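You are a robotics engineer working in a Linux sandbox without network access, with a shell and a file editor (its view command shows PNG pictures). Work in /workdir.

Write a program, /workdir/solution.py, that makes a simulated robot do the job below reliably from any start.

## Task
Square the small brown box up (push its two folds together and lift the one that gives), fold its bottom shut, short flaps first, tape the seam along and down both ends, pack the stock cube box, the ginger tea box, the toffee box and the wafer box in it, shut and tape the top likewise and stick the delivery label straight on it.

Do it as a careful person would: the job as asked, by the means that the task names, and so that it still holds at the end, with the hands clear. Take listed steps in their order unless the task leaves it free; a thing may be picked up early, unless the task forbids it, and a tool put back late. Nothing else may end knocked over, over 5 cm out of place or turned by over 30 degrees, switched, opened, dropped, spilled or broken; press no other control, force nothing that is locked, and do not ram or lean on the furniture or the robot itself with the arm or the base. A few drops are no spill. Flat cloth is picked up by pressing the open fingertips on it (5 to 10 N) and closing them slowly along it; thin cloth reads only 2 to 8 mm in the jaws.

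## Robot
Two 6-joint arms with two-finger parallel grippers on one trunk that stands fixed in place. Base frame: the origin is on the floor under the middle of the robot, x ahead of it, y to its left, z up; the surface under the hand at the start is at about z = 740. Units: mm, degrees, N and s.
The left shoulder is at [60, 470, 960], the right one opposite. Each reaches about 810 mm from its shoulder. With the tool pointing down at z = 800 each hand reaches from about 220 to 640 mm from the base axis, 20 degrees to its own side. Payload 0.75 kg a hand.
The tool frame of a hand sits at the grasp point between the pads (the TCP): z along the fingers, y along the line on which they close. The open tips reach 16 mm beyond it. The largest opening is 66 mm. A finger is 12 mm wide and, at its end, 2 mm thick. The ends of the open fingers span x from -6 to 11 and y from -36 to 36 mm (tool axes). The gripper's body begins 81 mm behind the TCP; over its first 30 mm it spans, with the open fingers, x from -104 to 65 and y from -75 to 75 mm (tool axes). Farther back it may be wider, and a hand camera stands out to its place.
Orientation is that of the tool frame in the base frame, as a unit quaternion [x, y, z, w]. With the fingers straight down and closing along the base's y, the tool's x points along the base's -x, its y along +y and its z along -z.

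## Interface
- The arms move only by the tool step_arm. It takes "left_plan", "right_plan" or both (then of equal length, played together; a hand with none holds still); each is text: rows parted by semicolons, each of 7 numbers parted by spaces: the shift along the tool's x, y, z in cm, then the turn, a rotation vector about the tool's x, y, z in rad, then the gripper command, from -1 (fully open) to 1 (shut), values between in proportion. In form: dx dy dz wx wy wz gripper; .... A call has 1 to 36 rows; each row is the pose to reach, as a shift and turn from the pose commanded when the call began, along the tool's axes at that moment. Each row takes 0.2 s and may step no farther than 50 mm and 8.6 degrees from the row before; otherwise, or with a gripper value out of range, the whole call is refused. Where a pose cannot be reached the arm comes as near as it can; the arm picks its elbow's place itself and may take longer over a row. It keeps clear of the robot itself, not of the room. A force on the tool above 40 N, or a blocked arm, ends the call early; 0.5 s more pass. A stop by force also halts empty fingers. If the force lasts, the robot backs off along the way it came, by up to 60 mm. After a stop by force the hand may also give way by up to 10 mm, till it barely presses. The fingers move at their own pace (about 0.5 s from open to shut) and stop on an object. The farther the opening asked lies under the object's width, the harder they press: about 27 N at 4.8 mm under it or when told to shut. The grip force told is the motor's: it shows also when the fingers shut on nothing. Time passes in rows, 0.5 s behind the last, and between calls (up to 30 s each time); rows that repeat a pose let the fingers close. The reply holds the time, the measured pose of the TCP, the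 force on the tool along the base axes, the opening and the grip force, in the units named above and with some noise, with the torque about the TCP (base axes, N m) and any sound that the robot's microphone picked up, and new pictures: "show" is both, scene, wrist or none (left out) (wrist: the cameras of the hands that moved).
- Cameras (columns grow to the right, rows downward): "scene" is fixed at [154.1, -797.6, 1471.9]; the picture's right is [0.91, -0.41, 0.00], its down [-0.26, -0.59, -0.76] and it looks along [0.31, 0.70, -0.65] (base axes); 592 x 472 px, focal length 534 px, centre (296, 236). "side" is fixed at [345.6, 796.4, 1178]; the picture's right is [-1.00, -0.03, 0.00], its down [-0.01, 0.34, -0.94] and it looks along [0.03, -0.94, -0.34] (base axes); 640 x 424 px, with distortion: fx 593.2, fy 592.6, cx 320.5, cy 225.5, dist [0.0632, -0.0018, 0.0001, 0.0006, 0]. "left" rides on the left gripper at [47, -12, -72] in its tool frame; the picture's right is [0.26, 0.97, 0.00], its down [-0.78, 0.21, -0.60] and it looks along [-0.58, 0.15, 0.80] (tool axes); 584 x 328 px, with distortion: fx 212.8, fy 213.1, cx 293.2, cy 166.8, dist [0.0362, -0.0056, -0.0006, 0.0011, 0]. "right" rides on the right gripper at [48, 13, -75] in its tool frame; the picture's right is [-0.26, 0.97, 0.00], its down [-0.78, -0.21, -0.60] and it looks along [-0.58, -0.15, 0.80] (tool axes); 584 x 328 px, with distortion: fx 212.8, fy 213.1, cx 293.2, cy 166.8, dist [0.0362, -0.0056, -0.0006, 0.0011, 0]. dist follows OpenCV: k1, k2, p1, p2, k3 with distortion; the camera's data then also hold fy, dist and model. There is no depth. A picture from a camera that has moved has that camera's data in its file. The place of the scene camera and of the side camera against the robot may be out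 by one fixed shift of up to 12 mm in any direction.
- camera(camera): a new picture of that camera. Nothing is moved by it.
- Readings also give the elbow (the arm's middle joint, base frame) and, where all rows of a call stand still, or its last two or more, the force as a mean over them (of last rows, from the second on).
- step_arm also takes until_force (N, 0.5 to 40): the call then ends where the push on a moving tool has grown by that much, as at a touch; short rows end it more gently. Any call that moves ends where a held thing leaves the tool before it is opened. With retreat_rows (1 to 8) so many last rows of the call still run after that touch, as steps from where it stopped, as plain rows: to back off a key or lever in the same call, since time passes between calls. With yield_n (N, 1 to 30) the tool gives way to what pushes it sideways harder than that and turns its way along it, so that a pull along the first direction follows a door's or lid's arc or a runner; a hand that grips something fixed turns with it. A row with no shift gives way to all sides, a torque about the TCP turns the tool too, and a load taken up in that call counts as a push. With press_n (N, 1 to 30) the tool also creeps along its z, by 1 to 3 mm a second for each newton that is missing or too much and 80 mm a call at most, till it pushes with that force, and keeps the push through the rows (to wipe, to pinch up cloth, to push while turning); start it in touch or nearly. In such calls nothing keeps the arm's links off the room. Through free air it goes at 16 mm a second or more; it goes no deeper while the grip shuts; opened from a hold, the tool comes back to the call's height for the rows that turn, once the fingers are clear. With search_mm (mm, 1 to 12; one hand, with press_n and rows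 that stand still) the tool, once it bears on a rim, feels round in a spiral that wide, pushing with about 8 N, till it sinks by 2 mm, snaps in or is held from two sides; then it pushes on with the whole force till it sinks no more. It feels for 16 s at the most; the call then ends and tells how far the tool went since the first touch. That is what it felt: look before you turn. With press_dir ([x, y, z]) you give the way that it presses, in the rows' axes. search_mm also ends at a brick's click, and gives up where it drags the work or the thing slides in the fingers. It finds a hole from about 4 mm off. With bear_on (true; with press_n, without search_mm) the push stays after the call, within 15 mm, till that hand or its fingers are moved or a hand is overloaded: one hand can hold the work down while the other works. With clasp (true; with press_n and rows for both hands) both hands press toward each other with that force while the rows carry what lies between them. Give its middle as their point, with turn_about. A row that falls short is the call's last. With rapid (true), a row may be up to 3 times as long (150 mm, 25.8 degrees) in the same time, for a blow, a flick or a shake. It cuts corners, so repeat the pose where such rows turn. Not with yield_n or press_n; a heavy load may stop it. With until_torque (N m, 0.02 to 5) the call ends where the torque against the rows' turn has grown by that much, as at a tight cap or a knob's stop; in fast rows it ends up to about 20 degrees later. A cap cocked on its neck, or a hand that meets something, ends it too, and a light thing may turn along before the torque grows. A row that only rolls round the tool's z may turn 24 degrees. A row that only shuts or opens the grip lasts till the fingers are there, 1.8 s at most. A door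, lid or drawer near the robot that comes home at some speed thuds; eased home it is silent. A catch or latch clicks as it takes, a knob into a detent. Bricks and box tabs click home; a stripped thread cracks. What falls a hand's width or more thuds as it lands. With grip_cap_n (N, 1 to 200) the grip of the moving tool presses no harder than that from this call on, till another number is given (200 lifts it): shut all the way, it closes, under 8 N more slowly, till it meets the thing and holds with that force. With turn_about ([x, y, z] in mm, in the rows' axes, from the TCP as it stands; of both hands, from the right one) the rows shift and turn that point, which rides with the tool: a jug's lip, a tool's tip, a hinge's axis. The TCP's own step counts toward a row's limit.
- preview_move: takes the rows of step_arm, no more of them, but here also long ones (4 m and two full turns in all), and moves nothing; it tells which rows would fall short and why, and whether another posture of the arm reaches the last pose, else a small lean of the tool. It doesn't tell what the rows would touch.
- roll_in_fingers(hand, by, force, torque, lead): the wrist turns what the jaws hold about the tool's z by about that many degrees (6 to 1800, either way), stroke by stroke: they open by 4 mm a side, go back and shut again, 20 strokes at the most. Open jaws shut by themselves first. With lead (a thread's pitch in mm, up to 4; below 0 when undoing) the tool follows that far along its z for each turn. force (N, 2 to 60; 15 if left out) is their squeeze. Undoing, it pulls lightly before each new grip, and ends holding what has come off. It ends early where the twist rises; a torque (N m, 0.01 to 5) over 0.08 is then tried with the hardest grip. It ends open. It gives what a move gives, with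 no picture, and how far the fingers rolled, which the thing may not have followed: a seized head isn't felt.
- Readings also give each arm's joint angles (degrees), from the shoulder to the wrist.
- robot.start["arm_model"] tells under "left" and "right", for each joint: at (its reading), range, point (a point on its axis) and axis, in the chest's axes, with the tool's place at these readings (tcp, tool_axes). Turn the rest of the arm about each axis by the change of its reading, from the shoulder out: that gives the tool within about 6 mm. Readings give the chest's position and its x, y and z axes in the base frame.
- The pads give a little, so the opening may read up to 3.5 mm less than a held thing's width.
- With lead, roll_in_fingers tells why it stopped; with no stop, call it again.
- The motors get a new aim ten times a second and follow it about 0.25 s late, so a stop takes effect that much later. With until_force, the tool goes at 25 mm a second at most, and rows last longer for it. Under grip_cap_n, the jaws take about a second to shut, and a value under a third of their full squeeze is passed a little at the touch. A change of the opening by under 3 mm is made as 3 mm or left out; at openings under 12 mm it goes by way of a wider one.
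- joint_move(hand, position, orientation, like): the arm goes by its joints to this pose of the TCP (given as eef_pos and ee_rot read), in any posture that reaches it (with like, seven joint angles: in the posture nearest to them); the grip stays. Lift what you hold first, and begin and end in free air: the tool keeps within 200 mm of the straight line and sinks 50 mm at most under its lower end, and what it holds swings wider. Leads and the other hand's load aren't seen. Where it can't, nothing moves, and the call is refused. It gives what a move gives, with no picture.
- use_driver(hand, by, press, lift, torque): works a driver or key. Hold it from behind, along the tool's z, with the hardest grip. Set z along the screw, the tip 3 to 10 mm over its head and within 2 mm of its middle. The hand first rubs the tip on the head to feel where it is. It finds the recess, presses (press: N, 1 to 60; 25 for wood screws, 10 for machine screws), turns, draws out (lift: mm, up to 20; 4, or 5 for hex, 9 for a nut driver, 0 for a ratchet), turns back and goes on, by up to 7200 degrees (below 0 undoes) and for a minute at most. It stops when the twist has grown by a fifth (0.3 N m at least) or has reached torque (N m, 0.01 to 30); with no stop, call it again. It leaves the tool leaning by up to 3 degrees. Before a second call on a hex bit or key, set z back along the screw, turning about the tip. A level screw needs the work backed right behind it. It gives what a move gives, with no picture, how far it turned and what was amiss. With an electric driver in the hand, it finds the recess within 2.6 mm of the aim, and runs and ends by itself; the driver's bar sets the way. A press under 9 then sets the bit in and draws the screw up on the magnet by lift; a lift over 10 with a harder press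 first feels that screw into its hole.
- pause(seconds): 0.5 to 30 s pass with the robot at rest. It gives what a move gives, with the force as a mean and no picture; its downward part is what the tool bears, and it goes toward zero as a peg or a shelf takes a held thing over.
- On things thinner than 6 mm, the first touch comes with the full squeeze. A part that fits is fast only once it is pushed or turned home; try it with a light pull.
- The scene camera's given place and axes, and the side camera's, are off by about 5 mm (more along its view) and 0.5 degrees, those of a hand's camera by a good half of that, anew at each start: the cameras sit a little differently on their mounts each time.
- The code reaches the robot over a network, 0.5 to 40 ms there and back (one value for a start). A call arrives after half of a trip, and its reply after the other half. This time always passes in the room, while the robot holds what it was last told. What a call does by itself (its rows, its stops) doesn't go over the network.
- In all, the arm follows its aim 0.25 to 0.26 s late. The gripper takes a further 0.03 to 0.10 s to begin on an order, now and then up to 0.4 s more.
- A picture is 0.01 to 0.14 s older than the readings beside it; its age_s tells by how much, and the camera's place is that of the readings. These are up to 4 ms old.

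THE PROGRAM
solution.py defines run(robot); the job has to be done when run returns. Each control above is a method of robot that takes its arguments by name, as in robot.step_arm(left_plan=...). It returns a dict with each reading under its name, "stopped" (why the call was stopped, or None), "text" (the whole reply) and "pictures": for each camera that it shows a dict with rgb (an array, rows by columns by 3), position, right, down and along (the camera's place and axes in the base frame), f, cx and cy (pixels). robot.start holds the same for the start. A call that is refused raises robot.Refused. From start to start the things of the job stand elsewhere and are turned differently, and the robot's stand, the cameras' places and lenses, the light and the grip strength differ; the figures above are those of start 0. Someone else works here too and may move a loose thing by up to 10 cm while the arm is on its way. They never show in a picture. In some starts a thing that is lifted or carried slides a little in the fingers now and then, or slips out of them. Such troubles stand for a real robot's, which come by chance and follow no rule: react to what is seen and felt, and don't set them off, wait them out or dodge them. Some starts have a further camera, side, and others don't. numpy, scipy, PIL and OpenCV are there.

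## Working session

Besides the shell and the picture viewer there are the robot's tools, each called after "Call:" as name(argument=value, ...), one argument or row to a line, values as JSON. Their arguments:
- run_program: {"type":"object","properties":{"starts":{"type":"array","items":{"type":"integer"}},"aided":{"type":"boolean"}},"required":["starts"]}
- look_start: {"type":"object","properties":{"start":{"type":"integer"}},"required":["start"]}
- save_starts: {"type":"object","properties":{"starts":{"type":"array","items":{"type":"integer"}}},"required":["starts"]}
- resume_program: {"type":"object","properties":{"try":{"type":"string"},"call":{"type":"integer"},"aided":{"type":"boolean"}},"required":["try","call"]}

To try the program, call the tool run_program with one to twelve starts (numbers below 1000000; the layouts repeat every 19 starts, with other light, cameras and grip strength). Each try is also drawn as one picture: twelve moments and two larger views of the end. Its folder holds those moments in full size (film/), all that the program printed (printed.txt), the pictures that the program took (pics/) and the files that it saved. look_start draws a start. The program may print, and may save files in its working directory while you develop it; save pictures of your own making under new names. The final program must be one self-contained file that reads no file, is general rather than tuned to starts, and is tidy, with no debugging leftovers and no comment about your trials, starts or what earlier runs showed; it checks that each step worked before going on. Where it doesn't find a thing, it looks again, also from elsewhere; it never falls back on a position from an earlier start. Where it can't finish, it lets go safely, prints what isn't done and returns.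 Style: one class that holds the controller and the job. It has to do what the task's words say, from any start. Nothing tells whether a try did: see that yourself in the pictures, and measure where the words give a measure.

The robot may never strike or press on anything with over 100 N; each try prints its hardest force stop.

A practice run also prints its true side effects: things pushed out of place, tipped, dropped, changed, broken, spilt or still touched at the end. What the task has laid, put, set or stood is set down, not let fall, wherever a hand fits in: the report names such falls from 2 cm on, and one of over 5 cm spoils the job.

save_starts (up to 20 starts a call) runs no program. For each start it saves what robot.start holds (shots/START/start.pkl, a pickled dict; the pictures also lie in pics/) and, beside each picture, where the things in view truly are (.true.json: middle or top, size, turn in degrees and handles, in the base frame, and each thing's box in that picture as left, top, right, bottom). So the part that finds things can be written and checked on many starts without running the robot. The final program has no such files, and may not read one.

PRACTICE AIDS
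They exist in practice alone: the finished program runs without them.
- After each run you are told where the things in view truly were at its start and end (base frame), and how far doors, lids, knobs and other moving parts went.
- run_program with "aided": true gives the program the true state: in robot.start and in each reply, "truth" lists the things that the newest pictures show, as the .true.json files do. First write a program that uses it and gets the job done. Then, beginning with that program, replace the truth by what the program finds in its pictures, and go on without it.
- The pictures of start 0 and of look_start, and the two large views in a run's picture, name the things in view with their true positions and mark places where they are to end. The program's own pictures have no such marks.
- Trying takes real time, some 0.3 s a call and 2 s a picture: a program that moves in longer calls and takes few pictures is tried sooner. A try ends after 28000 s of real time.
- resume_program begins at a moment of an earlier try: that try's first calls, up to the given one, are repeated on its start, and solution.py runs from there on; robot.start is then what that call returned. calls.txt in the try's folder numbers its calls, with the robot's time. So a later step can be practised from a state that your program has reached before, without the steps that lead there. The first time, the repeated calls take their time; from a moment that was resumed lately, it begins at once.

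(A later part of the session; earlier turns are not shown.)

```bash
cd /workdir && cat src/a_geom.py src/c_ctrl.py
```

```text
"""Squares a flat carton, tapes its bottom, packs four small boxes, tapes its top and labels it.

Lengths are in mm, angles in degrees (joint angles in radians), poses are 4 x 4 matrices.
"""
import itertools
import math
import re
from functools import partial

import cv2
import numpy as np
from scipy.ndimage import map_coordinates
from scipy.optimize import minimize
from scipy.spatial.transform import Rotation

EX, EY, UP = np.eye(3)
TABLE, STAND = 740.0, 175.0


# ------------------------------------------------------------------ geometry

def unit(v):
    return np.asarray(v, float) / np.linalg.norm(v, axis=-1, keepdims=True)


def sin(deg):
    return np.sin(np.radians(deg))


def cos(deg):
    return np.cos(np.radians(deg))


def heading(v):
    return math.degrees(math.atan2(v[1], v[0]))


def wrap(deg, period=360):
    return (deg + period / 2) % period - period / 2


def rot(axis, deg):
    return cv2.Rodrigues(unit(axis) * math.radians(deg))[0]


def rotvec(R):
    return Rotation.from_matrix(R).as_rotvec()


def pose(p=(0, 0, 0), R=np.eye(3)):
    T = np.eye(4)
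    T[:3, :3], T[:3, 3] = R, p
    return T


def inv(T):
    return pose(-T[:3, :3].T @ T[:3, 3], T[:3, :3].T)


def apply(T, points):
    return np.asarray(points, float) @ T[:3, :3].T + T[:3, 3]


def axes(z, x=None, y=None):
    """The rotation with this z axis whose x (or y) axis lies nearest to the one given."""
    z = unit(z)
    y = unit(np.cross(z, np.cross(y, z) if x is None else x))
    return np.column_stack([np.cross(y, z), y, z])


def shifted(T, d):
    return pose(T[:3, 3] + d, T[:3, :3])


def back(T, mm):
    return shifted(T, -mm * T[:3, 2])


def about(point, axis, deg):
    return pose(point, rot(axis, deg)) @ pose(-np.asarray(point, float))


def between(A, B, share):
    turn = cv2.Rodrigues(share * rotvec(A[:3, :3].T @ B[:3, :3]))[0]
    return pose(A[:3, 3] + share * (B[:3, 3] - A[:3, 3]), A[:3, :3] @ turn)


def apart(A, B):
    """Distance and angle between two poses."""
    c = (np.sum(A[:3, :3] * B[:3, :3]) - 1) / 2
    return np.linalg.norm(A[:3, 3] - B[:3, 3]), math.degrees(math.acos(max(-1, min(1, c))))


def lean(toward, deg):
    """Straight down, then leant so as to point toward a level direction."""
    return unit(toward) * sin(deg) - UP * cos(deg)


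def tip(point, R, y=0):
    """The tool pose that has the end of its fingers, or of the one that stands at y, at this point."""
    return pose(point, R) @ pose([-2.5, -y, -16])


def lying(x, z=TABLE):
    """The pose for x, y and a heading."""
    return pose([x[0], x[1], z], rot(UP, x[2]))


def block(T, low, high):
    """A solid block, as its middle pose and half sizes."""
    return T @ pose(np.add(low, high) / 2), np.abs(np.subtract(high, low)) / 2


def corners(solid):
    return apply(solid[0], np.array(list(itertools.product((-1, 1), repeat=3))) * solid[1])


def block_distance(points, solid):
    d = np.abs(apply(inv(solid[0]), points)) - solid[1]
    return np.linalg.norm(np.maximum(d, 0), axis=-1) + np.minimum(d.max(-1), 0)


def gap(solid, others):
    """The least distance from a block to some others."""
    grid = np.array(list(itertools.product(np.linspace(-1, 1, 9), np.linspace(-1, 1, 7), (-1, 0, 1))))
    return min((block_distance(apply(solid[0], grid * solid[1]), other).min() for other in others), default=999)


# ------------------------------------------------------------------ the arms

SIDE = {'left': 1, 'right': -1}
OTHER = {'left': 'right', 'right': 'left'}
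JOINT_LOW = np.radians([-172, -100, 6, -172, -102, -172])
JOINT_HIGH = np.radians([172, 67, 172, 172, 122, 172])
JOINT_AXIS = (2, 1, 1, 0, 1, 0)
JOINT_SIGN = {h: np.array([-s, 1, 1, -s, 1, -s]) for h, s in SIDE.items()}
SHOULDER = {h: np.array([60, 470 * s, 960.0]) for h, s in SIDE.items()}
LINKS = np.array([[0, 0, 0], [59.55, 0, 300], [200, 0, 0], [100, 0, 0], [199.74, 0, 0], [0, 0, 0]])
FLANGE = np.array([[0, 0, 1.0], [0, 1, 0], [-1, 0, 0]])
DOWN = axes(-UP, y=EY)
OPEN = 66.0
STRENGTH = 12.7     # N m: with more weight on it, a shoulder cannot lift the arm
FINGER = np.array([(1 + x * half, y, z) for half, thick, z in ((5, 2, 16), (17, 26, -38), (20, 46, -66))
                   for x in (1, -1) for y in (0, thick)], float)
MOUNT = {'left': pose([46.8, -13.8, -75.4], axes([-.577, .154, .802], x=[.259, .966, 0])),
         'right': pose([49.6, 12.9, -75.4], axes([-.577, -.154, .802], x=[-.259, .966, 0]))}


def chain(hand, q):
    """For joint angles (..., 6): a point on and the direction of each axis, and the tool's rotation."""
    q = np.asarray(q) * JOINT_SIGN[hand] - [0, 0, math.pi / 2, 0, 0, 0]
    R = np.broadcast_to(np.eye(3), q.shape[:-1] + (3, 3)).copy()
    p = np.broadcast_to(SHOULDER[hand], q.shape[:-1] + (3,))
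    points, directions = [], []
    for j, axis in enumerate(JOINT_AXIS):
        points.append(p)
        directions.append(R[..., axis] * JOINT_SIGN[hand][j])
        a, b, c, s = (axis + 1) % 3, (axis + 2) % 3, np.cos(q[..., j, None]), np.sin(q[..., j, None])
        R[..., a], R[..., b] = c * R[..., a] + s * R[..., b], c * R[..., b] - s * R[..., a]
        p = p + R @ LINKS[j]
    return np.stack(points, -2), np.stack(directions, -2), R @ FLANGE


def forward(hand, q):
    points, _, R = chain(hand, q)
    return pose(points[5], R)


def inverse(hand, T):
    """Both elbow-up postures that put the tool at T, joint ends disregarded."""
    R = T[:3, :3] @ FLANGE.T
    wrist = T[:3, 3] - LINKS[4, 0] * R[:, 0] - SHOULDER[hand]
    upper, fore, span = np.linalg.norm(LINKS[1]), 300.0, np.linalg.norm(wrist)
    if not 20 < span < upper + fore - 1e-6:
        return []
    crank = math.atan2(LINKS[1, 0], LINKS[1, 2])
    q0 = math.atan2(wrist[1], wrist[0])
    q1 = math.acos(wrist[2] / span) - crank - math.acos((upper ** 2 + span ** 2 - fore ** 2) / (2 * upper * span))
    q2 = math.pi + crank - math.acos((upper ** 2 + fore ** 2 - span ** 2) / (2 * upper * fore))
    M = (rot(UP, math.degrees(q0)) @ rot(EY, math.degrees(q1 + q2) - 90)).T @ R
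    return [JOINT_SIGN[hand] * [q0, q1, q2, math.atan2(s * M[1, 0], -s * M[2, 0]),
                                s * math.acos(max(-1, min(1, M[0, 0]))), math.atan2(s * M[0, 1], s * M[0, 2])]
            for s in (1, -1)]


def burden(hand, q, load):
    """The torques (N m) on the joints from the arm's weight and from a load (its place in the tool frame, and N)."""
    points, directions, R = chain(hand, q)
    elbow, wrist, tcp = (points[..., j, :] for j in (2, 4, 5))
    weights = (2, elbow, 10), (3, wrist, 5), (6, tcp + R @ [-17, 0, -100], 8.4), (6, tcp + R @ load[:3], load[3])
    return sum(weight / 1000 * (np.arange(6) < joints) * np.sum(directions * np.cross(UP, at[..., None, :] - points), -1)
               for joints, at, weight in weights)


def lag(hand, q, way, load):
    """How far the soft joints rest from their aim: sag under weight, and friction against their last way."""
    torque = burden(hand, q, load)
    sag = torque * [0, .15, .09, .45, .3, 0] + [0, .3, 0, 0, 0, 0]
    rub = np.array([.15, .52 + .055 * torque[1], .38, .13, .17, .13])
    return np.radians(sag - way * rub)


def hand_balls(hand, opening):
    """Balls (x, y, z, radius in the tool frame) that cover the fingers, the gripper and its cameras."""
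    finger = [(0, 2, 12, 4), (0, 4, 0, 8), (-7, 7, -15, 9), (7, 7, -15, 9), (-13, 11, -33, 12), (13, 11, -33, 12),
              (-12, 14, -55, 15), (12, 14, -55, 15), (0, 16, -72, 20)]
    balls = [(x, s * (opening / 2 + y), z, r) for x, y, z, r in finger for s in (1, -1)]
    balls += [(x, y, -92, 19) for x in (-12, 12) for y in (-58, -30, 0, 30, 58)]
    balls += [(53, -13 * SIDE[hand], -72, 14), (50, -13 * SIDE[hand], -90, 14), (-85, 0, -120, 30),
              (-45, 0, -115, 22), (0, 0, -125, 33), (0, 0, -160, 30), (0, 0, -200, 35)]
    return np.array(balls, float)


BEST, GOOD, WORST = 27, 8, -25
PACKING_GRIPS = [(pitch / 4 - 2, pitch, 0, side) for pitch in (8, 15) for side in (1, -1)]
SHIFTING_GRIPS = [(abs(pitch) / 8 + abs(roll) / 1.5, pitch, roll, side) for pitch in (0, 12, -12, 24, -24, 36)
                  for roll in (0, 9, -9, 17, -17, 23, -23, 28, -28) for side in (1, -1)]


def least(merits):
    """The least of some merits; once one is hopeless, the rest are not worked out."""
    found = BEST
    for merit in merits:
        found = min(found, merit)
        if found < WORST:
            break
    return found


def crossing(a, b):
    """The corners of a joint path from a to b. Where the wrist comes straight, no other joint moves."""
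    if a[4] * b[4] >= 0:
        return [a, b]
    straight = a + (b - a) * a[4] / (a[4] - b[4])
    return [a, *[straight + np.sign(a[4]) * bend * np.eye(6)[4] for bend in (.16, .035, -.095, -.16)], b]


class Trouble(Exception):
    """A step could not be done."""


class Packer:
    """The two arms, what is known of the table, and the job."""

    def __init__(self, robot):
        self.robot = robot
        self.reading = robot.start
        self.random = np.random.default_rng(0)
        # Calibration: joint offsets, shift of the arm's base, pose of the camera on the hand.
        self.offset = {h: np.zeros(6) for h in SIDE}
        self.base = {h: np.zeros(3) for h in SIDE}
        self.mount = dict(MOUNT)
        self.cast = {}
        # Control: wanted joint readings, their last direction, a correction, and the pose last commanded.
        self.wanted = {h: self.joints(h) for h in SIDE}
        self.way = {h: np.zeros(6) for h in SIDE}
        self.trim = {h: np.zeros(6) for h in SIDE}
        self.load = {h: np.zeros(4) for h in SIDE}
        self.command = {h: forward(h, q - lag(h, q, 0, self.load[h])) for h, q in self.wanted.items()}
        self.opening = {h: OPEN for h in SIDE}
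        self.adrift = set()
        # The room: each thing's numbers and blocks, balls round what each hand holds, and the hands that are at work.
        self.known = {}
        self.stance = 'flat'
        self.table = None
        self.solids = {'stand': [block(pose(), [-200, -800, 700], [STAND, 800, 836])],
                       'shoulders': [block(pose(p), [-90, -90, -150], [80, 90, 50]) for p in SHOULDER.values()]}
        self.held = {h: np.zeros((0, 4)) for h in SIDE}
        self.holding = {}
        self.busy = set()
        self.heard = ''
        # The job: where the box is shut and filled and the gun belongs, how gun and label are held, what is packed or has fallen.
        self.bench = self.filling = self.gun_home = self.grip = self.pinch = None
        self.packed = {}
        self.dropped = set()
        self.setbacks = 0

    # -------------------------------------------------------------- where the arms are

    def joints(self, hand):
        return np.radians(np.delete(self.reading[hand + '_joint angles'], 2))

    def tool(self, hand, q):
        return shifted(forward(hand, q + self.offset[hand]), self.base[hand])

    def at(self, hand):
        return self.tool(hand, self.joints(hand))

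    def aim(self, hand):
        return self.tool(hand, self.wanted[hand])

    def pressing(self, hand, direction):
        """How far a hand is held back from its aim: about 2 mm for each newton."""
        return (self.aim(hand) - self.at(hand))[:3, 3] @ direction

    def postures(self, hand, T):
        found = [q - self.offset[hand] for q in inverse(hand, shifted(T, -self.base[hand]))]
        return [q for q in found if (q > JOINT_LOW).all() and (q < JOINT_HIGH).all()]

    def balls(self, hand, path, opening=None, held=None):
        """Centres (postures x balls x 3) and radii of the balls round an arm, its hand and its load."""
        if opening is None:
            opening = self.reading[hand + '_width'] if hand in self.holding else self.opening[hand]
        points, _, R = chain(hand, np.atleast_2d(path) + self.offset[hand])
        points = points + self.base[hand]
        local = np.vstack([hand_balls(hand, opening), self.held[hand] if held is None else held])
        share = np.linspace(.15, 1, 6)[:, None]
        fore = points[:, 4:5] + share * (points[:, 2:3] - points[:, 4:5])
        centres = points[:, 5:6] + local[:, :3] @ R.transpose(0, 2, 1)
        return np.concatenate([centres, fore], 1), np.r_[local[:, 3], [36] * 6]

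    def obstacles(self, ignore=()):
        return [solid for name in self.solids if name not in ignore for solid in self.solids[name]]

    def arm_gap(self, hand, path):
        """For each posture, the distance to the other arm."""
        (centres, radii), (theirs, sizes) = self.balls(hand, path), self.balls(OTHER[hand], self.wanted[OTHER[hand]])
        square = (centres ** 2).sum(-1)[..., None] + (theirs[0] ** 2).sum(-1) - 2 * centres @ theirs[0].T
        return ((np.sqrt(np.maximum(square, 0)) - sizes).min(-1) - radii).min(1)

    def clearance(self, hand, path, ignore=(), opening=None, held=None):
        """For each posture, the least distance to the table, the things on it and the other arm."""
        centres, radii = self.balls(hand, path, opening, held)
        room = np.full(centres.shape[:2], 999.0) if 'table' in ignore else centres[..., 2] - TABLE
        for solid in self.obstacles(ignore):
            room = np.minimum(room, block_distance(centres, solid))
        room = (room - radii).min(1)
        return room if 'arm' in ignore else np.minimum(room, self.arm_gap(hand, path) - 15)

    # -------------------------------------------------------------- planning

    def follow(self, hand, q, poses, counts):
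        """The joint path from q along straight lines through poses, or None if the arm cannot follow."""
        path, start = [q], self.tool(hand, q)
        for T, count in zip(poses, counts):
            done, step = 0.0, 1 / count
            while done < 1 - 1e-9:
                found = self.postures(hand, between(start, T, min(1, done + step)))
                found = [f for f in found if np.abs(f - path[-1]).max() < .25]
                if found:
                    path.append(found[0])
                    done, step = done + step, min(2 * step, 1 / count)
                elif step * count > .2:
                    step /= 2
                else:
                    return None
            start = T

    @staticmethod
    def counts(start, poses, mm, deg):
        steps = [apart(A, B) for A, B in zip([start] + poses, poses)]
        return [max(1, math.ceil(max(far / mm, turn / deg))) for far, turn in steps]

    def ways(self, hand, poses):
        """The joint paths, one for each posture of the wrist that can do it, through these poses."""
        counts = self.counts(poses[0], poses[1:], 30, 7)
        paths = [self.follow(hand, q, poses[1:], counts) for q in self.postures(hand, poses[0])]
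        return [p for p in paths if p is not None]

    @staticmethod
    def ease(path):
        """Degrees to spare along a path: to the joint ends, a stretched elbow and a straight wrist."""
        return math.degrees(min((path - JOINT_LOW).min(), (JOINT_HIGH - path).min(), path[:, 2].min() - .4,
                                np.abs(path[:, 4]).min() + .05))

    def rate(self, hand, poses, ignore=(), opening=None, held=None, load=None):
        """The merit (BEST at most) of the best joint path through poses, and that path."""
        best = (-999, None)
        for path in self.ways(hand, poses):
            spare = STRENGTH - burden(hand, path, self.load[hand] if load is None else load)[:, 1].max()
            ease, room = min(self.ease(path), 10 * spare), self.clearance(hand, path, (*ignore, 'arm'), opening, held).min()
            merit = min(ease, 15) + min(room, 12) + 4 * min(ease - 4, 0) + 4 * min(room - 1, 0)
            merit -= .3 * np.abs(path[0] - self.wanted[hand]).sum()
            best = max(best, (merit, path), key=lambda r: r[0])
        return best

    @staticmethod
    def best(options, merit):
        """Of options (cost, ...), the one whose merit less its cost is greatest, without its cost; and its merit."""
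        score, found = -9999, (None, -999)
        for cost, *option in sorted(options, key=lambda o: o[0]):
            if score >= BEST - 2 - cost:
                break
            value = merit(*option)
            if value - cost > score:
                score, found = value - cost, (option, value)
        return found

    def choose(self, hand, script, options, ignore=(), opening=None):
        """The poses that a script gives for the best of its options, and their merit."""
        option, merit = self.best(options, lambda *o: self.rate(hand, script(*o), ignore, opening)[0])
        return script(*option), merit

    def route(self, hand, start, goal):
        """Corners of a joint path between two postures that keeps clear of everything and spares load and shoulder."""
        ends, scale = np.array([start, goal]), np.array([500, 500, 400, 200, 250, 120])
        at_ends = self.clearance(hand, ends)

        def length(a, b):
            return np.linalg.norm((a - b) * scale, axis=-1)

        def lever(path):
            return np.abs(np.cross(self.load[hand][:3], chain(hand, path)[2][:, 2])[:, 1]).max()

        def strain(path):
            return burden(hand, path, self.load[hand])[:, 1].max()

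        def free(a, b):
            path = np.vstack([np.linspace(c, d, int(length(c, d) / 12) + 2) for c, d in itertools.pairwise(crossing(a, b))])
            if lever(path) > max(lever(ends) + 1, 16) or strain(path) > max(strain(ends) + .05, STRENGTH - 1):
                return False
            needed = np.minimum((at_ends - 2 + .15 * length(path[:, None], ends)).min(1), 22)
            return (self.clearance(hand, path) >= needed).all()

        if free(start, goal):
            return [start, goal]
        trees = [[[start]], [[goal]]]
        for attempt in range(1200):
            mine, theirs = trees[attempt % 2], trees[1 - attempt % 2]
            branch = mine[self.random.integers(len(mine))]
            new = branch[-1] + self.random.uniform(0, .4) * (theirs[0][0] - branch[-1])
            new = new + (self.random.normal(size=6) - [0, 1, .5, 0, 0, 0]) * self.random.uniform(20, 110) / scale
            new = np.clip(new, np.maximum(JOINT_LOW, [-1, -.9, .5, -9, -9, -9]), np.minimum(JOINT_HIGH, [1.8, 9, 2.7, 9, 9, 9]))
            if abs(new[4]) < .2 or not free(branch[-1], new):
                continue
            mine.append(branch + [new])
            nearest = min(theirs, key=lambda b: length(b[-1], new) * self.random.uniform(.6, 1))
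            if free(new, nearest[-1]):
                corners = (mine[-1] + nearest[::-1])[::1 - 2 * (attempt % 2)]
                short = [0]
                while short[-1] < len(corners) - 1:
                    short.append(next(k for k in range(len(corners) - 1, short[-1], -1)
                                      if k == short[-1] + 1 or free(corners[short[-1]], corners[k])))
                return [corners[k] for k in short]
        raise Trouble('the %s arm has no free way' % hand)

    # -------------------------------------------------------------- moving

    def call(self, control, **arguments):
        reply = getattr(self.robot, control)(**arguments)
        if 'clock' in reply:
            self.reading = reply
        self.heard += ''.join(line for line in reply['text'].split('\n') if line.startswith('heard'))
        return reply

    def play(self, paths, **options):
        """Plays joint paths of equal length, aiming past sag and friction, and tells whether the arms kept to them.

        After a mere jolt it goes on.
        """
        first = stops = 0
        while first < len(next(iter(paths.values()))):
            plans = {hand + '_plan': self.rows(hand, path[first:first + 36]) for hand, path in paths.items()}
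            reply = self.call('step_arm', **plans, **options)
            astray = 'out of reach' in reply['text'] or any(np.abs(self.joints(h) - self.wanted[h]).max() > 1.2 for h in paths)
            if not reply['stopped'] and not astray:
                first += 36
                continue
            jolt = re.search(r'row (\d+).*(held thing left|passed its limit)', reply['text'])
            first, stops = first + (int(jolt[1]) - 1 if jolt else 0), stops + 1
            harmless = jolt and stops < 3 and all(not self.lost(hand) and apart(self.at(hand), self.tool(hand, path[first]))[0] < 30
                                                  for hand, path in paths.items())
            for hand in paths:
                q = self.wanted[hand] = self.joints(hand)
                self.command[hand] = forward(hand, q - .5 * lag(hand, q, 0, self.load[hand]))
                self.way[hand], self.trim[hand] = np.zeros(6), np.zeros(6)
            for hand in SIDE:
                self.anchor(hand)
            if not reply['stopped']:
                return False
            if not harmless:
                raise Trouble('a move was %s' % reply['stopped'])
        return True

    def anchor(self, hand):
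        """Rows build on the last command, which a stop leaves in doubt: this sets it outright, where the robot allows it."""
        aim = self.wanted[hand] + self.trim[hand] - lag(hand, self.wanted[hand], self.way[hand], self.load[hand])
        T = forward(hand, aim)
        try:
            self.call('joint_move', hand=hand, position=T[:3, 3].tolist(), like=np.insert(np.degrees(aim), 2, 0).tolist(),
                      orientation=Rotation.from_matrix(T[:3, :3]).as_quat().tolist())
            self.command[hand] = T
            self.adrift.discard(hand)
        except self.robot.Refused:
            self.adrift.add(hand)

    def rows(self, hand, path):
        origin, rows = inv(self.command[hand]), []
        for q in path:
            self.way[hand] = np.clip(self.way[hand] + np.degrees(q - self.wanted[hand]) / .1, -1, 1)
            self.wanted[hand] = q
            self.trim[hand] = self.trim[hand] * (self.trim[hand] * self.way[hand] > 0)
            aim = forward(hand, q + self.trim[hand] - lag(hand, q, self.way[hand], self.load[hand]))
            far, turn = apart(self.command[hand], aim)
            self.command[hand] = between(self.command[hand], aim, 1 / max(far / 49, turn / 8.4, 1))
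            step = origin @ self.command[hand]
            row = [*step[:3, 3] / 10, *rotvec(step[:3, :3]), 1 if hand in self.holding else 1 - 2 * self.opening[hand] / OPEN]
            rows.append(' '.join('%.6f' % v for v in row))
        return ';'.join(rows)

    def move(self, targets, mm=24, deg=5, **options):
        """Moves hands along straight lines, each to a pose or through a list of poses, mm and deg a row."""
        targets = {h: [T] if isinstance(T, np.ndarray) else list(T) for h, T in targets.items()}
        counts = np.max([self.counts(self.aim(h), T, mm, deg) for h, T in targets.items()], 0)
        paths = {h: [self.wanted[h]] for h in targets}
        for leg, count in enumerate(counts):
            for count in (count, 2 * count, 4 * count):
                legs = {h: self.follow(h, paths[h][-1], [T[leg]], [count]) for h, T in targets.items()}
                if any(p is None for p in legs.values()):
                    raise Trouble('a move is out of reach')
                if len({len(p) for p in legs.values()}) == 1:
                    break
            for hand, path in legs.items():
                paths[hand] += list(path[1:]) + [path[-1]] * (max(map(len, legs.values())) - len(path))
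        if not self.play({h: p[1:] for h, p in paths.items()}, **options):
            raise Trouble('an arm could not follow')

    def travel(self, hand, goal, tries=3):
        """Takes an arm round whatever is in its way to a posture, more slowly if it carries something.

        With a load that would tip, the wrist changes sides where the forearm is level.
        """
        self.trim[hand], ends, path = np.zeros(6), [self.wanted[hand], goal], []
        if self.load[hand][:3].any() and ends[0][4] * goal[4] < 0:
            ends[1:1] = [np.r_[.3, -.35, 2.15, np.sign(q[3:5]) * [1.57, .2], .5 - 1.57 * np.sign(q[3])] for q in ends]
        stops = [q for a, b in zip(ends[::2], ends[1::2]) for q in self.route(hand, a, b)]
        for a, b in [leg for pair in itertools.pairwise(stops) for leg in itertools.pairwise(crossing(*pair))]:
            poses = [forward(hand, q) for q in np.linspace(a, b, 13)]
            far, turn = 12 * np.max([apart(*pair) for pair in itertools.pairwise(poses)], 0)
            count = math.ceil(max(far / 36, turn / 6.8, np.abs(a - b).max() / .2, .5) / (.65 if hand in self.holding else 1))
            shares = (.3, *range(1, count), count - .3) if np.delete(a - b, 4).any() else ()
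            path += [a + (b - a) * k / count for k in (*shares, count)]
        if not self.play({hand: path + [goal]}):
            if tries == 1:
                raise Trouble('the %s arm could not follow' % hand)
            self.travel(hand, goal, tries - 1)
        elif hand in self.adrift:
            self.anchor(hand)

    def park(self, hand):
        rest = pose([300, 450 * SIDE[hand], 1090], rot(EY, -25) @ DOWN)
        postures = [q for roll in range(0, 360, 45) for q in self.postures(hand, rest @ pose(R=rot(UP, roll)))]
        self.travel(hand, min(postures, key=lambda q: np.abs(q - self.wanted[hand]).sum()))

    def reach(self, hand, poses, ignore=()):
        """Travels to the first of some poses, in the posture from which the rest are best followed."""
        merit, path = self.rate(hand, poses, ignore)
        if merit < WORST:
            raise Trouble('the %s hand cannot get at its work' % hand)
        if OTHER[hand] not in self.busy and self.arm_gap(hand, path).min() < 50:
            self.park(OTHER[hand])
        self.travel(hand, path[0])

    def settle(self, *hands):
        """Makes up for what friction still holds the joints back."""
        for hand in hands:
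            error = self.wanted[hand] - self.joints(hand)
            self.trim[hand] = self.trim[hand] + np.where(error * self.way[hand] > 0, error, 0)
        self.play({h: [self.wanted[h]] for h in hands})

    def bear(self, hand, force):
        """Lowers a hand until it bears down with this force, and gives how far. Near its shoulder the arm is stiffer."""
        step = max(1.2, (np.linalg.norm((self.aim(hand)[:3, 3] - SHOULDER[hand])[:2]) / 300) ** 2)
        for count in range(1, 16):
            self.move({hand: shifted(self.aim(hand), -step * UP)})
            if self.reading[hand + '_contact_force'][2] > force:
                return count * step
        raise Trouble('the %s hand finds nothing to bear on' % hand)

    def jaws(self, hand, opening, rows=2, **options):
        self.opening[hand] = opening
        self.play({hand: [self.wanted[hand]] * rows}, **options)
        return self.reading[hand + '_width']
```

```bash
cd /workdir && cat src/g_job.py
```

```text
    # -------------------------------------------------------------- making the box

    def box(self):
        return box_pose(self.stance, self.known[self.stance])

    def crease(self, flap):
        return hinge(flap, 0, self.known[self.stance][3])

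    def squaring(self, x, ignore=()):
        """Both hands' ways for squaring a flat carton that lies at x, and their merit."""
        ignore = (*ignore, 'box', 'table')
        stops = [(heel / 3 + abs(slant - 30) / 2, heel, slant, side) for heel in (0, 10) for slant in (30, 24, 36, 16) for side in (1, -1)]
        stop, left = self.choose('left', partial(squaring_stop, x), stops, ignore, 0)
        lifts = [(abs(y) / 10, (5.5, 4, 7)[self.setbacks % 3], y, side) for y in (0, -35, 35) for side in (1, -1)]
        lift, right = self.choose('right', partial(squaring_lift, x), lifts, ignore, OPEN)
        return {'left': stop, 'right': lift}, min(left, right)

    def standing(self, x, ignore=()):
        options = [(abs(along) / 5 + abs(abs(slant) - 20) / 8, along, slant, side)
                   for along in (0, -25, 25) for slant in (-30, -15, 0, 15, 22, 30, 37) for side in (1, -1)]
        return self.choose('right', partial(standing_up, x, box_pose('inverted', self.bench - CREEP)), options, (*ignore, 'box'), 50)

    def turning(self, x, filling, ignore=()):
        def script(hand, turn, rolls):
            return turning_over(hand, box_pose('inverted', x), box_pose('upright', filling), turn, rolls[hand])
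        options = [(abs(left - 100) / 8 + right / 3, turn, dict(left=left, right=right))
                   for turn in (1, -1) for left in (100, 75, 125, 150) for right in (0, 12)]
        return self.choose_both(script, options, (0, OPEN), ignore)

    def sliding(self, stance, x, place, ignore=()):
        def script(hand, along, pitches):
            return clasping(hand, box_pose(stance, x), box_pose(stance, place), 36 if stance == 'upright' else -30, along,
                            pitches[hand])
        options = [(abs(along) / 10 + (left + right - 18) / 4, along, dict(left=left, right=right))
                   for along in (0, -30, -60) for left in (9, 28) for right in (9, 28, 42)]
        return self.choose_both(script, options, (OPEN, OPEN), ignore)

    def closing(self, B, crease, ignore=()):
        options = [((turn - 38) / 1.5, side, turn) for side in (1, -1) for turn in (38, 46, 54)]
        return self.choose('left', partial(holding_long, B, crease), options, ('box', *ignore), OPEN)

    def course(self, stance, x, grip, ignore=()):
        """The tool's way when it tapes a box that stands at x, and its merit."""
        way = [taping(box_pose(stance, x), *step) @ grip for steps in taping_steps(stance, grip).values() for step in steps]
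        return way, self.rate('right', way, ('box', 'tape gun', *ignore), 22, *gun_load(grip))[0]

    def choose_places(self):
        """Chooses where the box is shut and where it is filled."""
        def for_filling(x):
            yield min(2 * gap(footprint(x), fixed), (x[0] - self.table[0]) / 2 - 25)
            yield self.turning(x, x, GOODS)[1] + 14

        def for_shutting(x):
            yield 2 * min(gap(footprint(x), fixed), gap(footprint(x - CREEP), fixed))
            yield (x[0] - self.table[0]) / 2 - 27
            yield self.course('upright', x, gun_grip(11), GOODS)[1] + 11
            yield self.course('inverted', x, gun_grip(11), GOODS)[1] + 11
            yield self.closing(box_pose('upright', x), hinge(LEFT), GOODS)[1] + 8
            yield self.sliding('upright', self.filling, x, GOODS)[1] + 12
            yield self.sliding('inverted', x, self.filling, GOODS)[1] + 12
        fixed = self.obstacles(('box', 'stand', 'shoulders', *GOODS))
        shifts = [(np.linalg.norm(shift) / 8, FILLING + shift) for shift in itertools.product((0, -15, 15, 30), range(0, 91, 15), (0, 6))]
        (self.filling,), _ = self.best(shifts, lambda x: least(for_filling(x)))
        shifts = [(np.linalg.norm(np.multiply(shift, [1, .7, 2])) / 10, BENCH + shift)
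                  for shift in itertools.product((0, 10, -10, 20, 30), (0, -20, -40, -60, 20), (0, -3, -6, 3))]
        (self.bench,), _ = self.best(shifts, lambda x: least(for_shutting(x)))

    def choose_drag(self):
        """Where to press on the flat carton and how to draw it so that it can be squared and stood up."""
        def merits(along, pull):
            x = dragged(flat, along, pull)
            yield 3 * (apply(lying(x), [[-140, -127, 0], [180, -127, 0]])[:, 0].min() - STAND - 8 * pull.any())
            if pull.any():
                yield 3 * (gap(flat_solids(x)[0], fixed) - min(room, 20)) + 30
                yield 3 * (x[0] - min(flat[0], self.table[0] + 105)) + 30
            yield self.standing(squared(x), GOODS)[1] + 6
            yield self.squaring(x, GOODS)[1] + (2 if pull.any() else 8)
        fixed, flat = self.obstacles(('box', 'stand', 'shoulders', *GOODS)), self.known['flat']
        room = gap(flat_solids(flat)[0], fixed)
        drags = [(4 + far / 20, along, rot(UP, toward) @ EX * far)
                 for along in (-130, 0, 130) for far in (40, 70, 100) for toward in range(0, 360, 45)]
        return self.best([(0, 0, 0 * EX)] + drags, lambda *o: least(merits(*o)))[0]

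    def make_room(self, place):
        """Moves the goods that the box or the left hand would hit, if the carton is squared at this place."""
        def free(name, x, margin):
            solid, = goods_solids(name, x)
            return gap(solid, areas) > margin and all((block_distance(c, solid) - r).min() > margin for c, r in lanes)
        areas = [footprint(self.bench - CREEP, 10), footprint(self.filling, 45)]
        areas += flat_solids(place) if np.abs(place - self.known['flat']).max() > 1 else []
        ways = [ways['left'] for ways, _ in (self.squaring(place), self.sliding('upright', self.filling, self.bench, GOODS),
                                             *[self.turning(x, self.filling, GOODS) for x in (self.bench, self.filling)])]
        paths = [self.rate('left', way, ('box', 'table', *GOODS), 0)[1] for way in ways]
        lanes = [self.balls('left', path, 0) for path in paths if path is not None]
        for name in sorted(GOODS, key=lambda name: -self.known[name][1]):
            if not free(name, self.known[name], 9):
                if not any(self.shift_goods(name, [x for x in self.free_spots(name) if free(name, x, m)]) for m in (22, 12)):
                    raise Trouble('there is no free spot for the %s' % name)

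    def lay_out(self):
        """Clears the work place, and draws the flat carton to where both hands get at it."""
        self.choose_places()
        for _ in range(4):
            flat = self.see('right', 'flat')
            along, pull = self.choose_drag()
            self.make_room(dragged(flat, along, pull))
            if not pull.any():
                return
            way, _ = self.choose('right', partial(dragging, flat, along, pull), [(0, 0), (0, 60), (0, -60)], ('box', 'table'), 0)
            self.opening['right'] = 0
            self.reach('right', way, ('box', 'table'))
            self.move({'right': way[1]}, mm=12)
            self.move({'right': [shifted(way[2], -self.bear('right', 11) * UP), way[3]]}, mm=6)

    def square(self):
        self.lay_out()
        ways, _ = self.squaring(self.see('right', 'flat'))
        (stop, lift), inward = ways.values(), -lying(self.known['flat'])[:3, 0]
        self.together(ways, (0, OPEN), ('box', 'table'))
        if not self.unmoved('right', 'flat'):
            raise Trouble('the box has been moved')
        self.both(ways, 1, 1, 8)
        for harder in range(0, 21, 3):
            self.move({'right': shifted(lift[2], harder * inward)}, mm=3)
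            if np.dot(self.reading['right_contact_force'], inward + UP / 3) < -13:
                break
        self.move({'right': [shifted(T, harder * share * inward) for T, share in zip(lift[3:7], (1, 1, .7, .3))]}, mm=4)
        self.move({'right': lift[7:9]}, mm=8)
        self.move({'left': stop[2:5], 'right': lift[8:11]}, mm=6)
        self.move({'right': lift[11]}, mm=5)
        if self.pressing('right', -UP) < 2:
            raise Trouble('the fold has not risen')
        self.move({'left': stop[5:]}, mm=15)
        self.move({'right': lift[12:]}, mm=8)
        self.note('tube', squared(self.known['flat']))
        tube, views = self.see('right', 'tube'), [self.picture('right')]
        flat = self.search(views, flat_model, [self.known['flat']], [20, 20, 10])
        if abs(tube[3]) > 30 or self.cover(views, flat_model(flat)) > self.cover(views, THINGS['tube']['model'](tube)):
            self.note('flat', flat)
            raise Trouble('the box has sprung back')

    def stand_up(self):
        """Stands the tube on its top flaps, so that its bottom is up."""
        way, _ = self.standing(self.known['tube'])
        self.opening['right'] = OPEN
        self.park('left')
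        self.reach('right', way, ('box',))
        self.move({'right': way[1]}, mm=12)
        if not 1 < self.jaws('right', 0) < 12:
            self.jaws('right', OPEN)
            raise Trouble('the fingers missed the flap')
        self.move({'right': way[2:6]}, mm=12, deg=4)
        self.jaws('right', 50)
        self.move({'right': way[6]})
        self.note('inverted', np.r_[self.bench - CREEP, .7 * self.known['tube'][3], np.zeros(4)])
        self.see('right', 'inverted')

    def turn_over(self):
        if self.turning(self.see('right', 'inverted'), self.filling)[1] < 3:
            self.slide(self.filling)
        ways, _ = self.turning(self.known['inverted'], self.filling)
        self.together(ways, (0, OPEN))
        self.both(ways, 1, 1, 12)
        self.settle(*SIDE)
        for first, last, mm in ((2, 2, 4), (3, 16, 12), (17, 17, 5), (18, 19, 8)):
            self.both(ways, first, last, mm)
        self.note('inverted', np.r_[self.filling, self.known['inverted'][3:]])
        if self.taped(0):
            raise Trouble('the box has not turned over')
        self.note('upright', np.r_[self.filling, np.zeros(5)])

    def slide(self, place, anyway=False):
        """Both hands clasp the standing box and slide it to a place, unless it stands about there."""
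        x = self.known[self.stance]
        if anyway or np.linalg.norm(x[:2] - place[:2]) > 20 or abs(x[2] - place[2]) > 7:
            ways, _ = self.sliding(self.stance, x, place)
            self.together(ways, (OPEN, OPEN))
            self.both(ways, 1, 1, 12)
            self.settle(*SIDE)
            self.both(ways, 2, 2, 4)
            self.both(ways, 3, 6, 7)
            self.note(self.stance, np.r_[place, x[3:]])
            self.see('right', self.stance)

    def bend_long_flaps(self, script, rest):
        ways = {hand: script(hand, self.box()) for hand in SIDE}
        self.together(ways, (OPEN, OPEN))
        self.both(ways, 1, 99, 7)
        self.note_flaps({LEFT: rest, RIGHT: rest})
        self.see('right', 'upright')

    # -------------------------------------------------------------- packing

    def next_goods(self):
        """The first of the goods still to be packed that lies, or can be laid, where the right hand can take it."""
        for name in GOODS:
            if name not in self.packed.values():
                if self.handy(name, self.known[name]) > GOOD or \
                        self.shift_goods(name, [x for x in self.free_spots(name) if self.handy(name, x) > GOOD]):
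                    return name
        raise Trouble('the right hand cannot get at the goods')

    def pack(self):
        def way_in(row, tilt, turn):
            end = packing(self.box(), half, column, row, tilt) @ pose(R=rot(UP, turn)) @ grip
            return [shifted(end, self.box()[:3, :3] @ [-x * column, -y * row, z]) for x, y, z in ((10, 25, 200), (2, 2, 35), (0, 0, 2))]
        if self.see('right', 'upright')[[4 + LEFT, 4 + RIGHT]].mean() > -10:
            self.bend_long_flaps(spreading, -25)
        name = self.next_goods()
        grip = self.lift_goods('right', name, PACKING_GRIPS)
        half = goods_solids(name, self.known[name])[0][1]
        column = 1 if GOODS[name][1][2] > 35 else -1
        options = [(abs(tilt - 15) / 2 - row, row, tilt, turn) for row in (1, -1) if (column, row) not in self.packed
                   for tilt in (12, 15, 18, 21) for turn in (0, 180)]
        opening = min(2 * half[1] + 9, OPEN)
        (row, *rest), _ = self.best(options, lambda *o: self.rate('right', way_in(*o), ('table',), opening)[0])
        self.put('right', way_in(row, *rest), opening, 'upright')
        middle = self.known['upright'][:2]
        if not self.spot([self.picture('right')], name, middle - [110, 75], middle + [110, 75], [0]):
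            raise Trouble('the %s is not in the box' % name)
        self.packed[column, row] = name

    # -------------------------------------------------------------- shutting and taping

    def fold(self, flap, along):
        script = partial(folding, self.box(), self.crease(flap), along, flap in (NEAR, FAR))
        options = [(abs(slant) / 2, side, slant) for side in (1, -1) for slant in (0, 8, -8, 16, -16)]
        way, _ = self.choose('right', script, options, ('box',), 0)
        self.opening['right'] = 0
        self.reach('right', way, ('box',))
        self.move({'right': way[1]}, mm=15)
        self.move({'right': way[2:]}, mm=7)
        return way

    def note_flaps(self, angles):
        self.note(self.stance, with_flaps(self.known[self.stance], angles))

    def fold_in(self):
        """Folds the short upper flaps, and the left one over them so that it keeps them down."""
        lowest = self.known[self.stance][[4 + LEFT, 4 + RIGHT]].min()
        if lowest < -8:
            self.bend_long_flaps(partial(raising, start=lowest), 5)
        self.slide(self.bench - CREEP * (self.known[self.stance][3] > 5))
        self.park('left')
        for flap in (NEAR, FAR, NEAR, FAR):
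            if self.known[self.stance][4 + flap] < 52:
                way = self.fold(flap, 0)
                self.move({'right': [way[-3], shifted(way[-3], 100 * UP)]})
                self.note_flaps({flap: 68})
                self.see('right', self.stance, otherwise={flap: 10})
        if self.known[self.stance][[4 + NEAR, 4 + FAR]].min() < 45:
            raise Trouble('the short flaps do not stay folded')
        self.slide(self.bench, self.course(self.stance, self.known[self.stance], gun_grip(11))[1] < 3)
        fold, _ = self.choose('left', partial(folding_left, self.box(), self.crease(LEFT)),
                              [(0, 0, 0), (5, -10, 7), (10, -20, 14), (15, -30, 20)], ('box',), OPEN)
        hold = holding_short(self.box())
        self.together({'left': fold, 'right': hold}, (OPEN, OPEN))
        self.move({'right': hold[1]})
        self.move({'right': hold[2:]}, mm=6, deg=3)
        self.move({'left': fold[1]}, mm=15)
        self.move({'left': fold[2:6]}, mm=7)
        self.move({'right': [shifted(hold[3], 30 * UP), back(shifted(hold[3], 30 * UP), 100)]})
        self.move({'left': fold[6]}, mm=7)
        jammed = self.pressing('left', -UP) > 24
        self.move({'left': fold[11 if jammed else 7:]}, mm=7 if jammed else 10)
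        self.move({'left': shifted(fold[-1], [-30, 190, 30])})
        if jammed:
            raise Trouble('the long flap has jammed on a short one')
        self.note_flaps({NEAR: 85, FAR: 85, LEFT: 43})
        self.see('right', self.stance)

    def shut(self):
        """Folds the upper flaps as far as they are still open, and leaves the left hand holding them down."""
        if self.known[self.stance][4 + LEFT] < 30:
            self.fold_in()
        standing = self.known[self.stance][4 + RIGHT] < 75
        if standing:
            self.fold(RIGHT, -55)
            self.note_flaps({RIGHT: 90})
            self.busy = {'right'}
        hold, _ = self.closing(self.box(), self.crease(LEFT))
        self.opening['left'] = OPEN
        self.reach('left', hold, ('box',))
        self.move({'left': hold[1:]}, mm=7)
        if standing:
            self.move({'right': shifted(self.aim('right'), self.box()[:3, :3] @ [0, -60, 100])})
        self.busy = {'left'}
        self.note_flaps(dict.fromkeys(range(4), 90))
        if self.see('right', self.stance, otherwise={RIGHT: 45})[4 + RIGHT] < 70:
            raise Trouble('the long flaps are not down')

    def see_gun(self):
        """Finds how the gun sits between the jaws: roughly by its colours, then by its edges."""
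        def gun(s):
            return shifted(about([2, 0, 4], UP, s[4]) @ about([2, 0, 4], EY, s[0]), s[1:4]) @ inv(gun_grip(11))

        def misfit(s, width):
            pixels = project(view, self.mount['right'], apply(gun(s), GUN_EDGES))
            misses = map_coordinates(to_edge, pixels.T[::-1], order=1, cval=1.3 * width)
            return ((s / [20, 3, 2, 3, 1.5]) ** 2).sum() - np.exp(-(misses / width) ** 2).sum()
        view = self.picture('right')
        slopes = [cv2.Sobel(1000 * view['logs'], -1, *axis).astype(np.int16) for axis in ((1, 0), (0, 1))]
        to_edge = cv2.distanceTransform(255 - cv2.Canny(*slopes, 110, 260, L2gradient=True), cv2.DIST_L2, 0)
        rough = self.search([view], lambda s: gun_model(self.at('right') @ gun(s)),
                            [np.r_[a, 2, 0, 0, 1] for a in range(-42, 31, 6)], [3, 3, 2, 0, 0])
        fits = [rough + [a, x + a / 2, y, z + a, 0] for a in range(-8, 9, 2) for x, y, z in itertools.product((-2, 0, 2), repeat=3)]
        for width, count in ((5, 14), (3, 8), (1.7, 4)):
            fits = sorted(fits, key=partial(misfit, width=width))[:count]
            fits = [minimize(misfit, s, width, options=dict(eps=.03, maxiter=25)).x for s in fits]
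        found = min(fits, key=partial(misfit, width=1.7))
        self.grip = inv(gun((found if misfit(found, 1.7) < -.3 * len(GUN_EDGES) else rough) * [1, 1, 1, 1, 0]))

    def take_gun(self):
        """Brings the gun to the far end of the box, and tells whether it sits well enough in the hand to tape with."""
        course = partial(self.course, self.stance, self.known[self.stance])
        self.see('right', 'tape gun')
        if 'tape gun' not in self.dropped:
            self.gun_home = self.known['tape gun']
        costs = {slant: 38 - slant - course(gun_grip(slant))[1] for slant in (15, 11, 7)}
        options = [(cost + abs(aside - 76) / 10 - turn / 8 + nearer / 15, slant, aside, turn, nearer)
                   for slant, cost in costs.items() for aside in (76, 60) for turn in (0, -20, -40) for nearer in (0, 50, 100)]
        self.take('right', 'tape gun', lambda *o: gun_picking(self.known['tape gun'], self.gun_home, *o), options, 22, 44, 100)
        G = lying(self.known['tape gun'], GUN_HEIGHT)
        self.grip = inv(G) @ self.aim('right') @ pose((inv(self.aim('right')) @ self.at('right'))[:3, 3] * [1, 0, 1])
        self.held['right'], self.load['right'] = gun_load(self.grip)
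        self.move({'right': self.holding['right'][1][3:]}, mm=8, deg=3)
        self.reach('right', course(self.grip)[0], ('box',))
        self.see_gun()
        return any(path[0, 4] * self.wanted['right'][4] > 0 and self.ease(path) > 3 for path in self.ways('right', course(self.grip)[0]))

    def roll(self, steps, mm=6, pried=0):
        """Takes the gun through some steps, and gives what was heard: tape rips as it is laid, and snaps as it is cut."""
        grip, self.heard = about(self.grip[:3, 3], UP, pried) @ self.grip, ''
        self.move({'right': [taping(self.box(), *step) @ grip for step in steps]}, mm=mm, deg=3)
        return self.heard

    def pried(self, width):
        """The degrees by which the gun has given way, from how far it pries the jaws open beyond this width."""
        return np.clip(4.7 * (self.reading['right_width'] - width), 0, 18)

    def roll_on(self, steps, width):
        """Feels for an end of the box with the roller and rolls along it, again and harder if the tape does not take."""
        before, (x, *first), (_, *last) = steps
        end = np.sign(x)
        for harder in (0, 3, 6):
            taken = 'rip' in self.roll([before, (x - end * harder, *first)], 4, -end * self.pried(width))
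            pried = -end * self.pried(width)
            gun = self.at('right') @ inv(self.grip) @ about(self.grip[:3, 3], UP, -pried)
            wall, _, z = apply(inv(self.box()) @ gun, ROLLER)
            aim = wall - end * (11 + harder)
            if 'rip' in self.roll([(aim, z + 5, *first[1:]), (aim, *last)], 4, pried) and taken or harder == 6:
                return
            self.roll([(before[0] + 5 * end, *last), (before[0] + 5 * end, *first)], 8, pried)

    def cut(self, steps, width):
        return any('snap' in self.roll([(x + deeper, *rest) for x, *rest in steps], 6, self.pried(width)) for deeper in (0, 4, 8))

    def tape(self):
        """Runs the gun up the far end, along the seam and down the near end, and cuts the tape there."""
        for _ in range(2):
            if self.take_gun():
                break
            self.put_back('right')
        else:
            raise Trouble('the tape gun keeps slipping')
        steps, width = taping_steps(self.stance, self.grip), self.reading['right_width']
        self.roll(steps['come'], mm=10)
        self.roll_on(steps['up'], width)
        self.roll(steps['over'])
        self.see_gun()
        steps = taping_steps(self.stance, self.grip)
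        self.roll(steps['start'])
        aside, _ = self.choose('left', partial(holding_aside, self.aim('left'), self.box()),
                               [(turn / 2, turn) for turn in range(0, 33, 8)], ('box',))
        self.move({'left': aside[1:]}, mm=10)
        self.roll(steps['along'])
        self.roll(steps['round'])
        self.see_gun()
        self.roll_on(steps['down'], width)
        cut = self.cut(steps['cut'], width)
        self.roll(steps['off'], mm=10)
        self.move({'left': [aside[2], back(aside[2], 100)]})
        self.busy.clear()
        self.put_back('right')
        if not cut:
            raise Trouble('the tape was not cut')

    def taped(self, end):
        """Whether a picture shows tape down the far (1) or the near end (-1) of the box, or along its seam (0)."""
        B = self.box()
        points = np.linspace([113.5 * end, 0, 43], [113.5 * end, 0, 21], 6) if end else np.linspace([-95, 0, TOP], [95, 0, TOP], 20)
        places = self.viewpoints('right', apply(B, points.mean(0)), (170, 270), (30, 55) if end else (0, 35), ('box',),
                                 heading(-end * B[:3, 0]) + np.array([-35, 35]) if end else (0, 360), 22, 1000)
        if not len(places):
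            raise Trouble('the tape is not to be seen')
        self.opening['right'] = OPEN
        self.travel('right', min(places, key=lambda q: np.abs(q - self.wanted['right']).sum()))
        view = self.picture('right')
        pixels = np.array([project(view, self.camera(view), apply(B, points + y * EY)) for y in (-7, 7, -52, 52)]).T[::-1]
        hue = map_coordinates(cv2.blur(view['layers'][0] - view['layers'][1], (3, 3)), pixels, order=1)
        light = np.log(map_coordinates(view['layers'][2], pixels, order=1) + .02)
        visible = map_coordinates(view['colours'] != COLOURS.index('hidden'), pixels, order=0).all(1)
        browner, brighter = (shade[:, :2].min(1) - shade[:, 2:].max(1) for shade in (hue, light))
        self.log('HUE', end, fmt(100 * browner[visible]), fmt(100 * brighter[visible]))
        return ((browner > .12) | (brighter > .1))[visible].sum() > .8 * max(visible.sum(), len(points) / 2)

    def seal(self):
        folded = self.known[self.stance][4 + RIGHT] > 30
        self.see('right', self.stance, otherwise={LEFT: 45, RIGHT: 45} if folded else None)
        self.shut()
        self.tape()
        if not all(self.taped(end) or self.taped(end) for end in (1, 0, -1)):
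            raise Trouble('the tape has gaps')

    # -------------------------------------------------------------- the label

    def labelling(self):
        """The left hand's ways to peel the label off and to lay it on the box, the label's place there, and their merit."""
        def ways(turn, side, aside):
            grip, place = label_grip(turn, side), self.box() @ pose([0, aside, TOP])
            return peeling(lying(self.known['feeder'], FEEDER_HEIGHT), grip), laying(place, grip), place

        def merit(*option):
            return least(self.rate('left', way, (touched,), 26)[0] for way, touched in zip(ways(*option), ('feeder', 'box')))
        option, found = self.best([(abs(turn + 15) / 5 + aside / 10, turn, side, aside)
                                   for turn in (0, -15, -25, -35, -45) for side in (1, -1) for aside in (0, 12, 25)], merit)
        return *ways(*option), found

    def peel(self):
        """Takes the label from its feeder; the box makes way if it has to."""
        self.see('left', 'feeder')
        if self.labelling()[3] < GOOD:
            self.see('right', 'upright')
            self.slide(self.filling)
        way = self.labelling()[0]
        self.opening['left'] = 26
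        self.reach('left', way, ('feeder',))
        self.settle('left')
        self.move({'left': way[1]}, mm=6)
        self.jaws('left', 0)
        self.move({'left': way[2:]}, mm=6)
        self.pinch = inv(lying(self.known['feeder'], FEEDER_HEIGHT)) @ way[1]
        self.picture('left')

    def label(self):
        if self.pinch is None:
            self.peel()
        self.busy = {'left'}
        self.see('right', 'upright')
        places = [(aside / 10, self.box() @ pose([0, aside, TOP])) for aside in (0, 12, 25)]
        (place,), _ = self.best(places, lambda place: self.rate('left', laying(place, self.pinch), ('box',))[0])
        lay = laying(place, self.pinch)
        self.reach('left', lay, ('box',))
        self.move({'left': lay[1:3]}, mm=6, deg=3)
        self.dab(place, [38])
        self.opening['left'] = 14
        self.move({'left': [lay[3], lay[3]]})
        self.move({'left': lay[4]}, mm=4)
        self.move({'left': lay[5]})
        self.busy.clear()
        self.move({'right': shifted(self.aim('right'), 35 * UP)})
        self.dab(place, [14, -14, -42])
        self.move({'right': shifted(self.aim('right'), 60 * UP)})
        self.note('label', [*place[:2, 3], heading(place[:, 0])])
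        self.see('right', 'label')

    def dab(self, place, spots):
        """Presses the label on at some spots along it, and stays on the last."""
        way, _ = self.choose('right', partial(dabbing, place, spots), [(0, 1), (0, -1)], ('box',), 36)
        self.opening['right'] = 36
        self.reach('right', way, ('box',))
        self.move({'right': way[1:]}, mm=6)

    # -------------------------------------------------------------- the whole job

    def let_go(self):
        """Draws both hands back from whatever they touch, and sets down what they hold."""
        self.busy.clear()
        for hand in SIDE:
            width = self.reading[hand + '_width']
            if self.lost(hand):
                name = self.unload(hand)
                self.dropped.add(name)
                self.note(name, np.r_[self.at(hand)[:2, 3], self.known[name][2:]])
                self.jaws(hand, OPEN, grip_cap_n=200)
            elif hand not in self.holding and width > self.opening[hand] + 1.5:
                self.jaws(hand, min(width + 25, OPEN), grip_cap_n=200)
            ways = [shifted(back(self.at(hand), far), up * UP) for far, up in ((50, 40), (0, 60), (50, 0))]
            ways = [T for T in ways if self.follow(hand, self.wanted[hand], [T], [6]) is not None]
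            if ways and self.clearance(hand, self.wanted[hand])[0] < 20:
                self.move({hand: ways[0]}, mm=10)
        for hand in list(self.holding):
            self.put_back(hand)
        for hand in SIDE:
            self.park(hand)

    def steps(self):
        return [('find the things', self.survey), ('square the box', self.square), ('stand it up', self.stand_up),
                ('shut and tape its bottom', self.seal), ('turn it over', self.turn_over),
                *[('pack the %s of the goods' % count, self.pack) for count in ('first', 'second', 'third', 'last')],
                ('shut and tape the top', self.seal), ('stick the label on', self.label), ('clear the hands', self.let_go)]

    def attempt(self, what, step):
        try:
            step()
            return True
        except (Trouble, self.robot.Refused) as trouble:
            print('Could not %s: %s.' % (what, trouble))
            return False

    def work(self):
        steps = self.steps()
        for k, (what, step) in enumerate(steps):
            for self.setbacks in range(5):
                if self.attempt(what, step):
                    break
                self.attempt('let go', self.let_go) or self.attempt('let go', self.let_go)
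            else:
                print('Not done: %s.' % ', '.join(what for what, _ in steps[k:]))
                return
        print('The box is packed, taped and labelled.')
```

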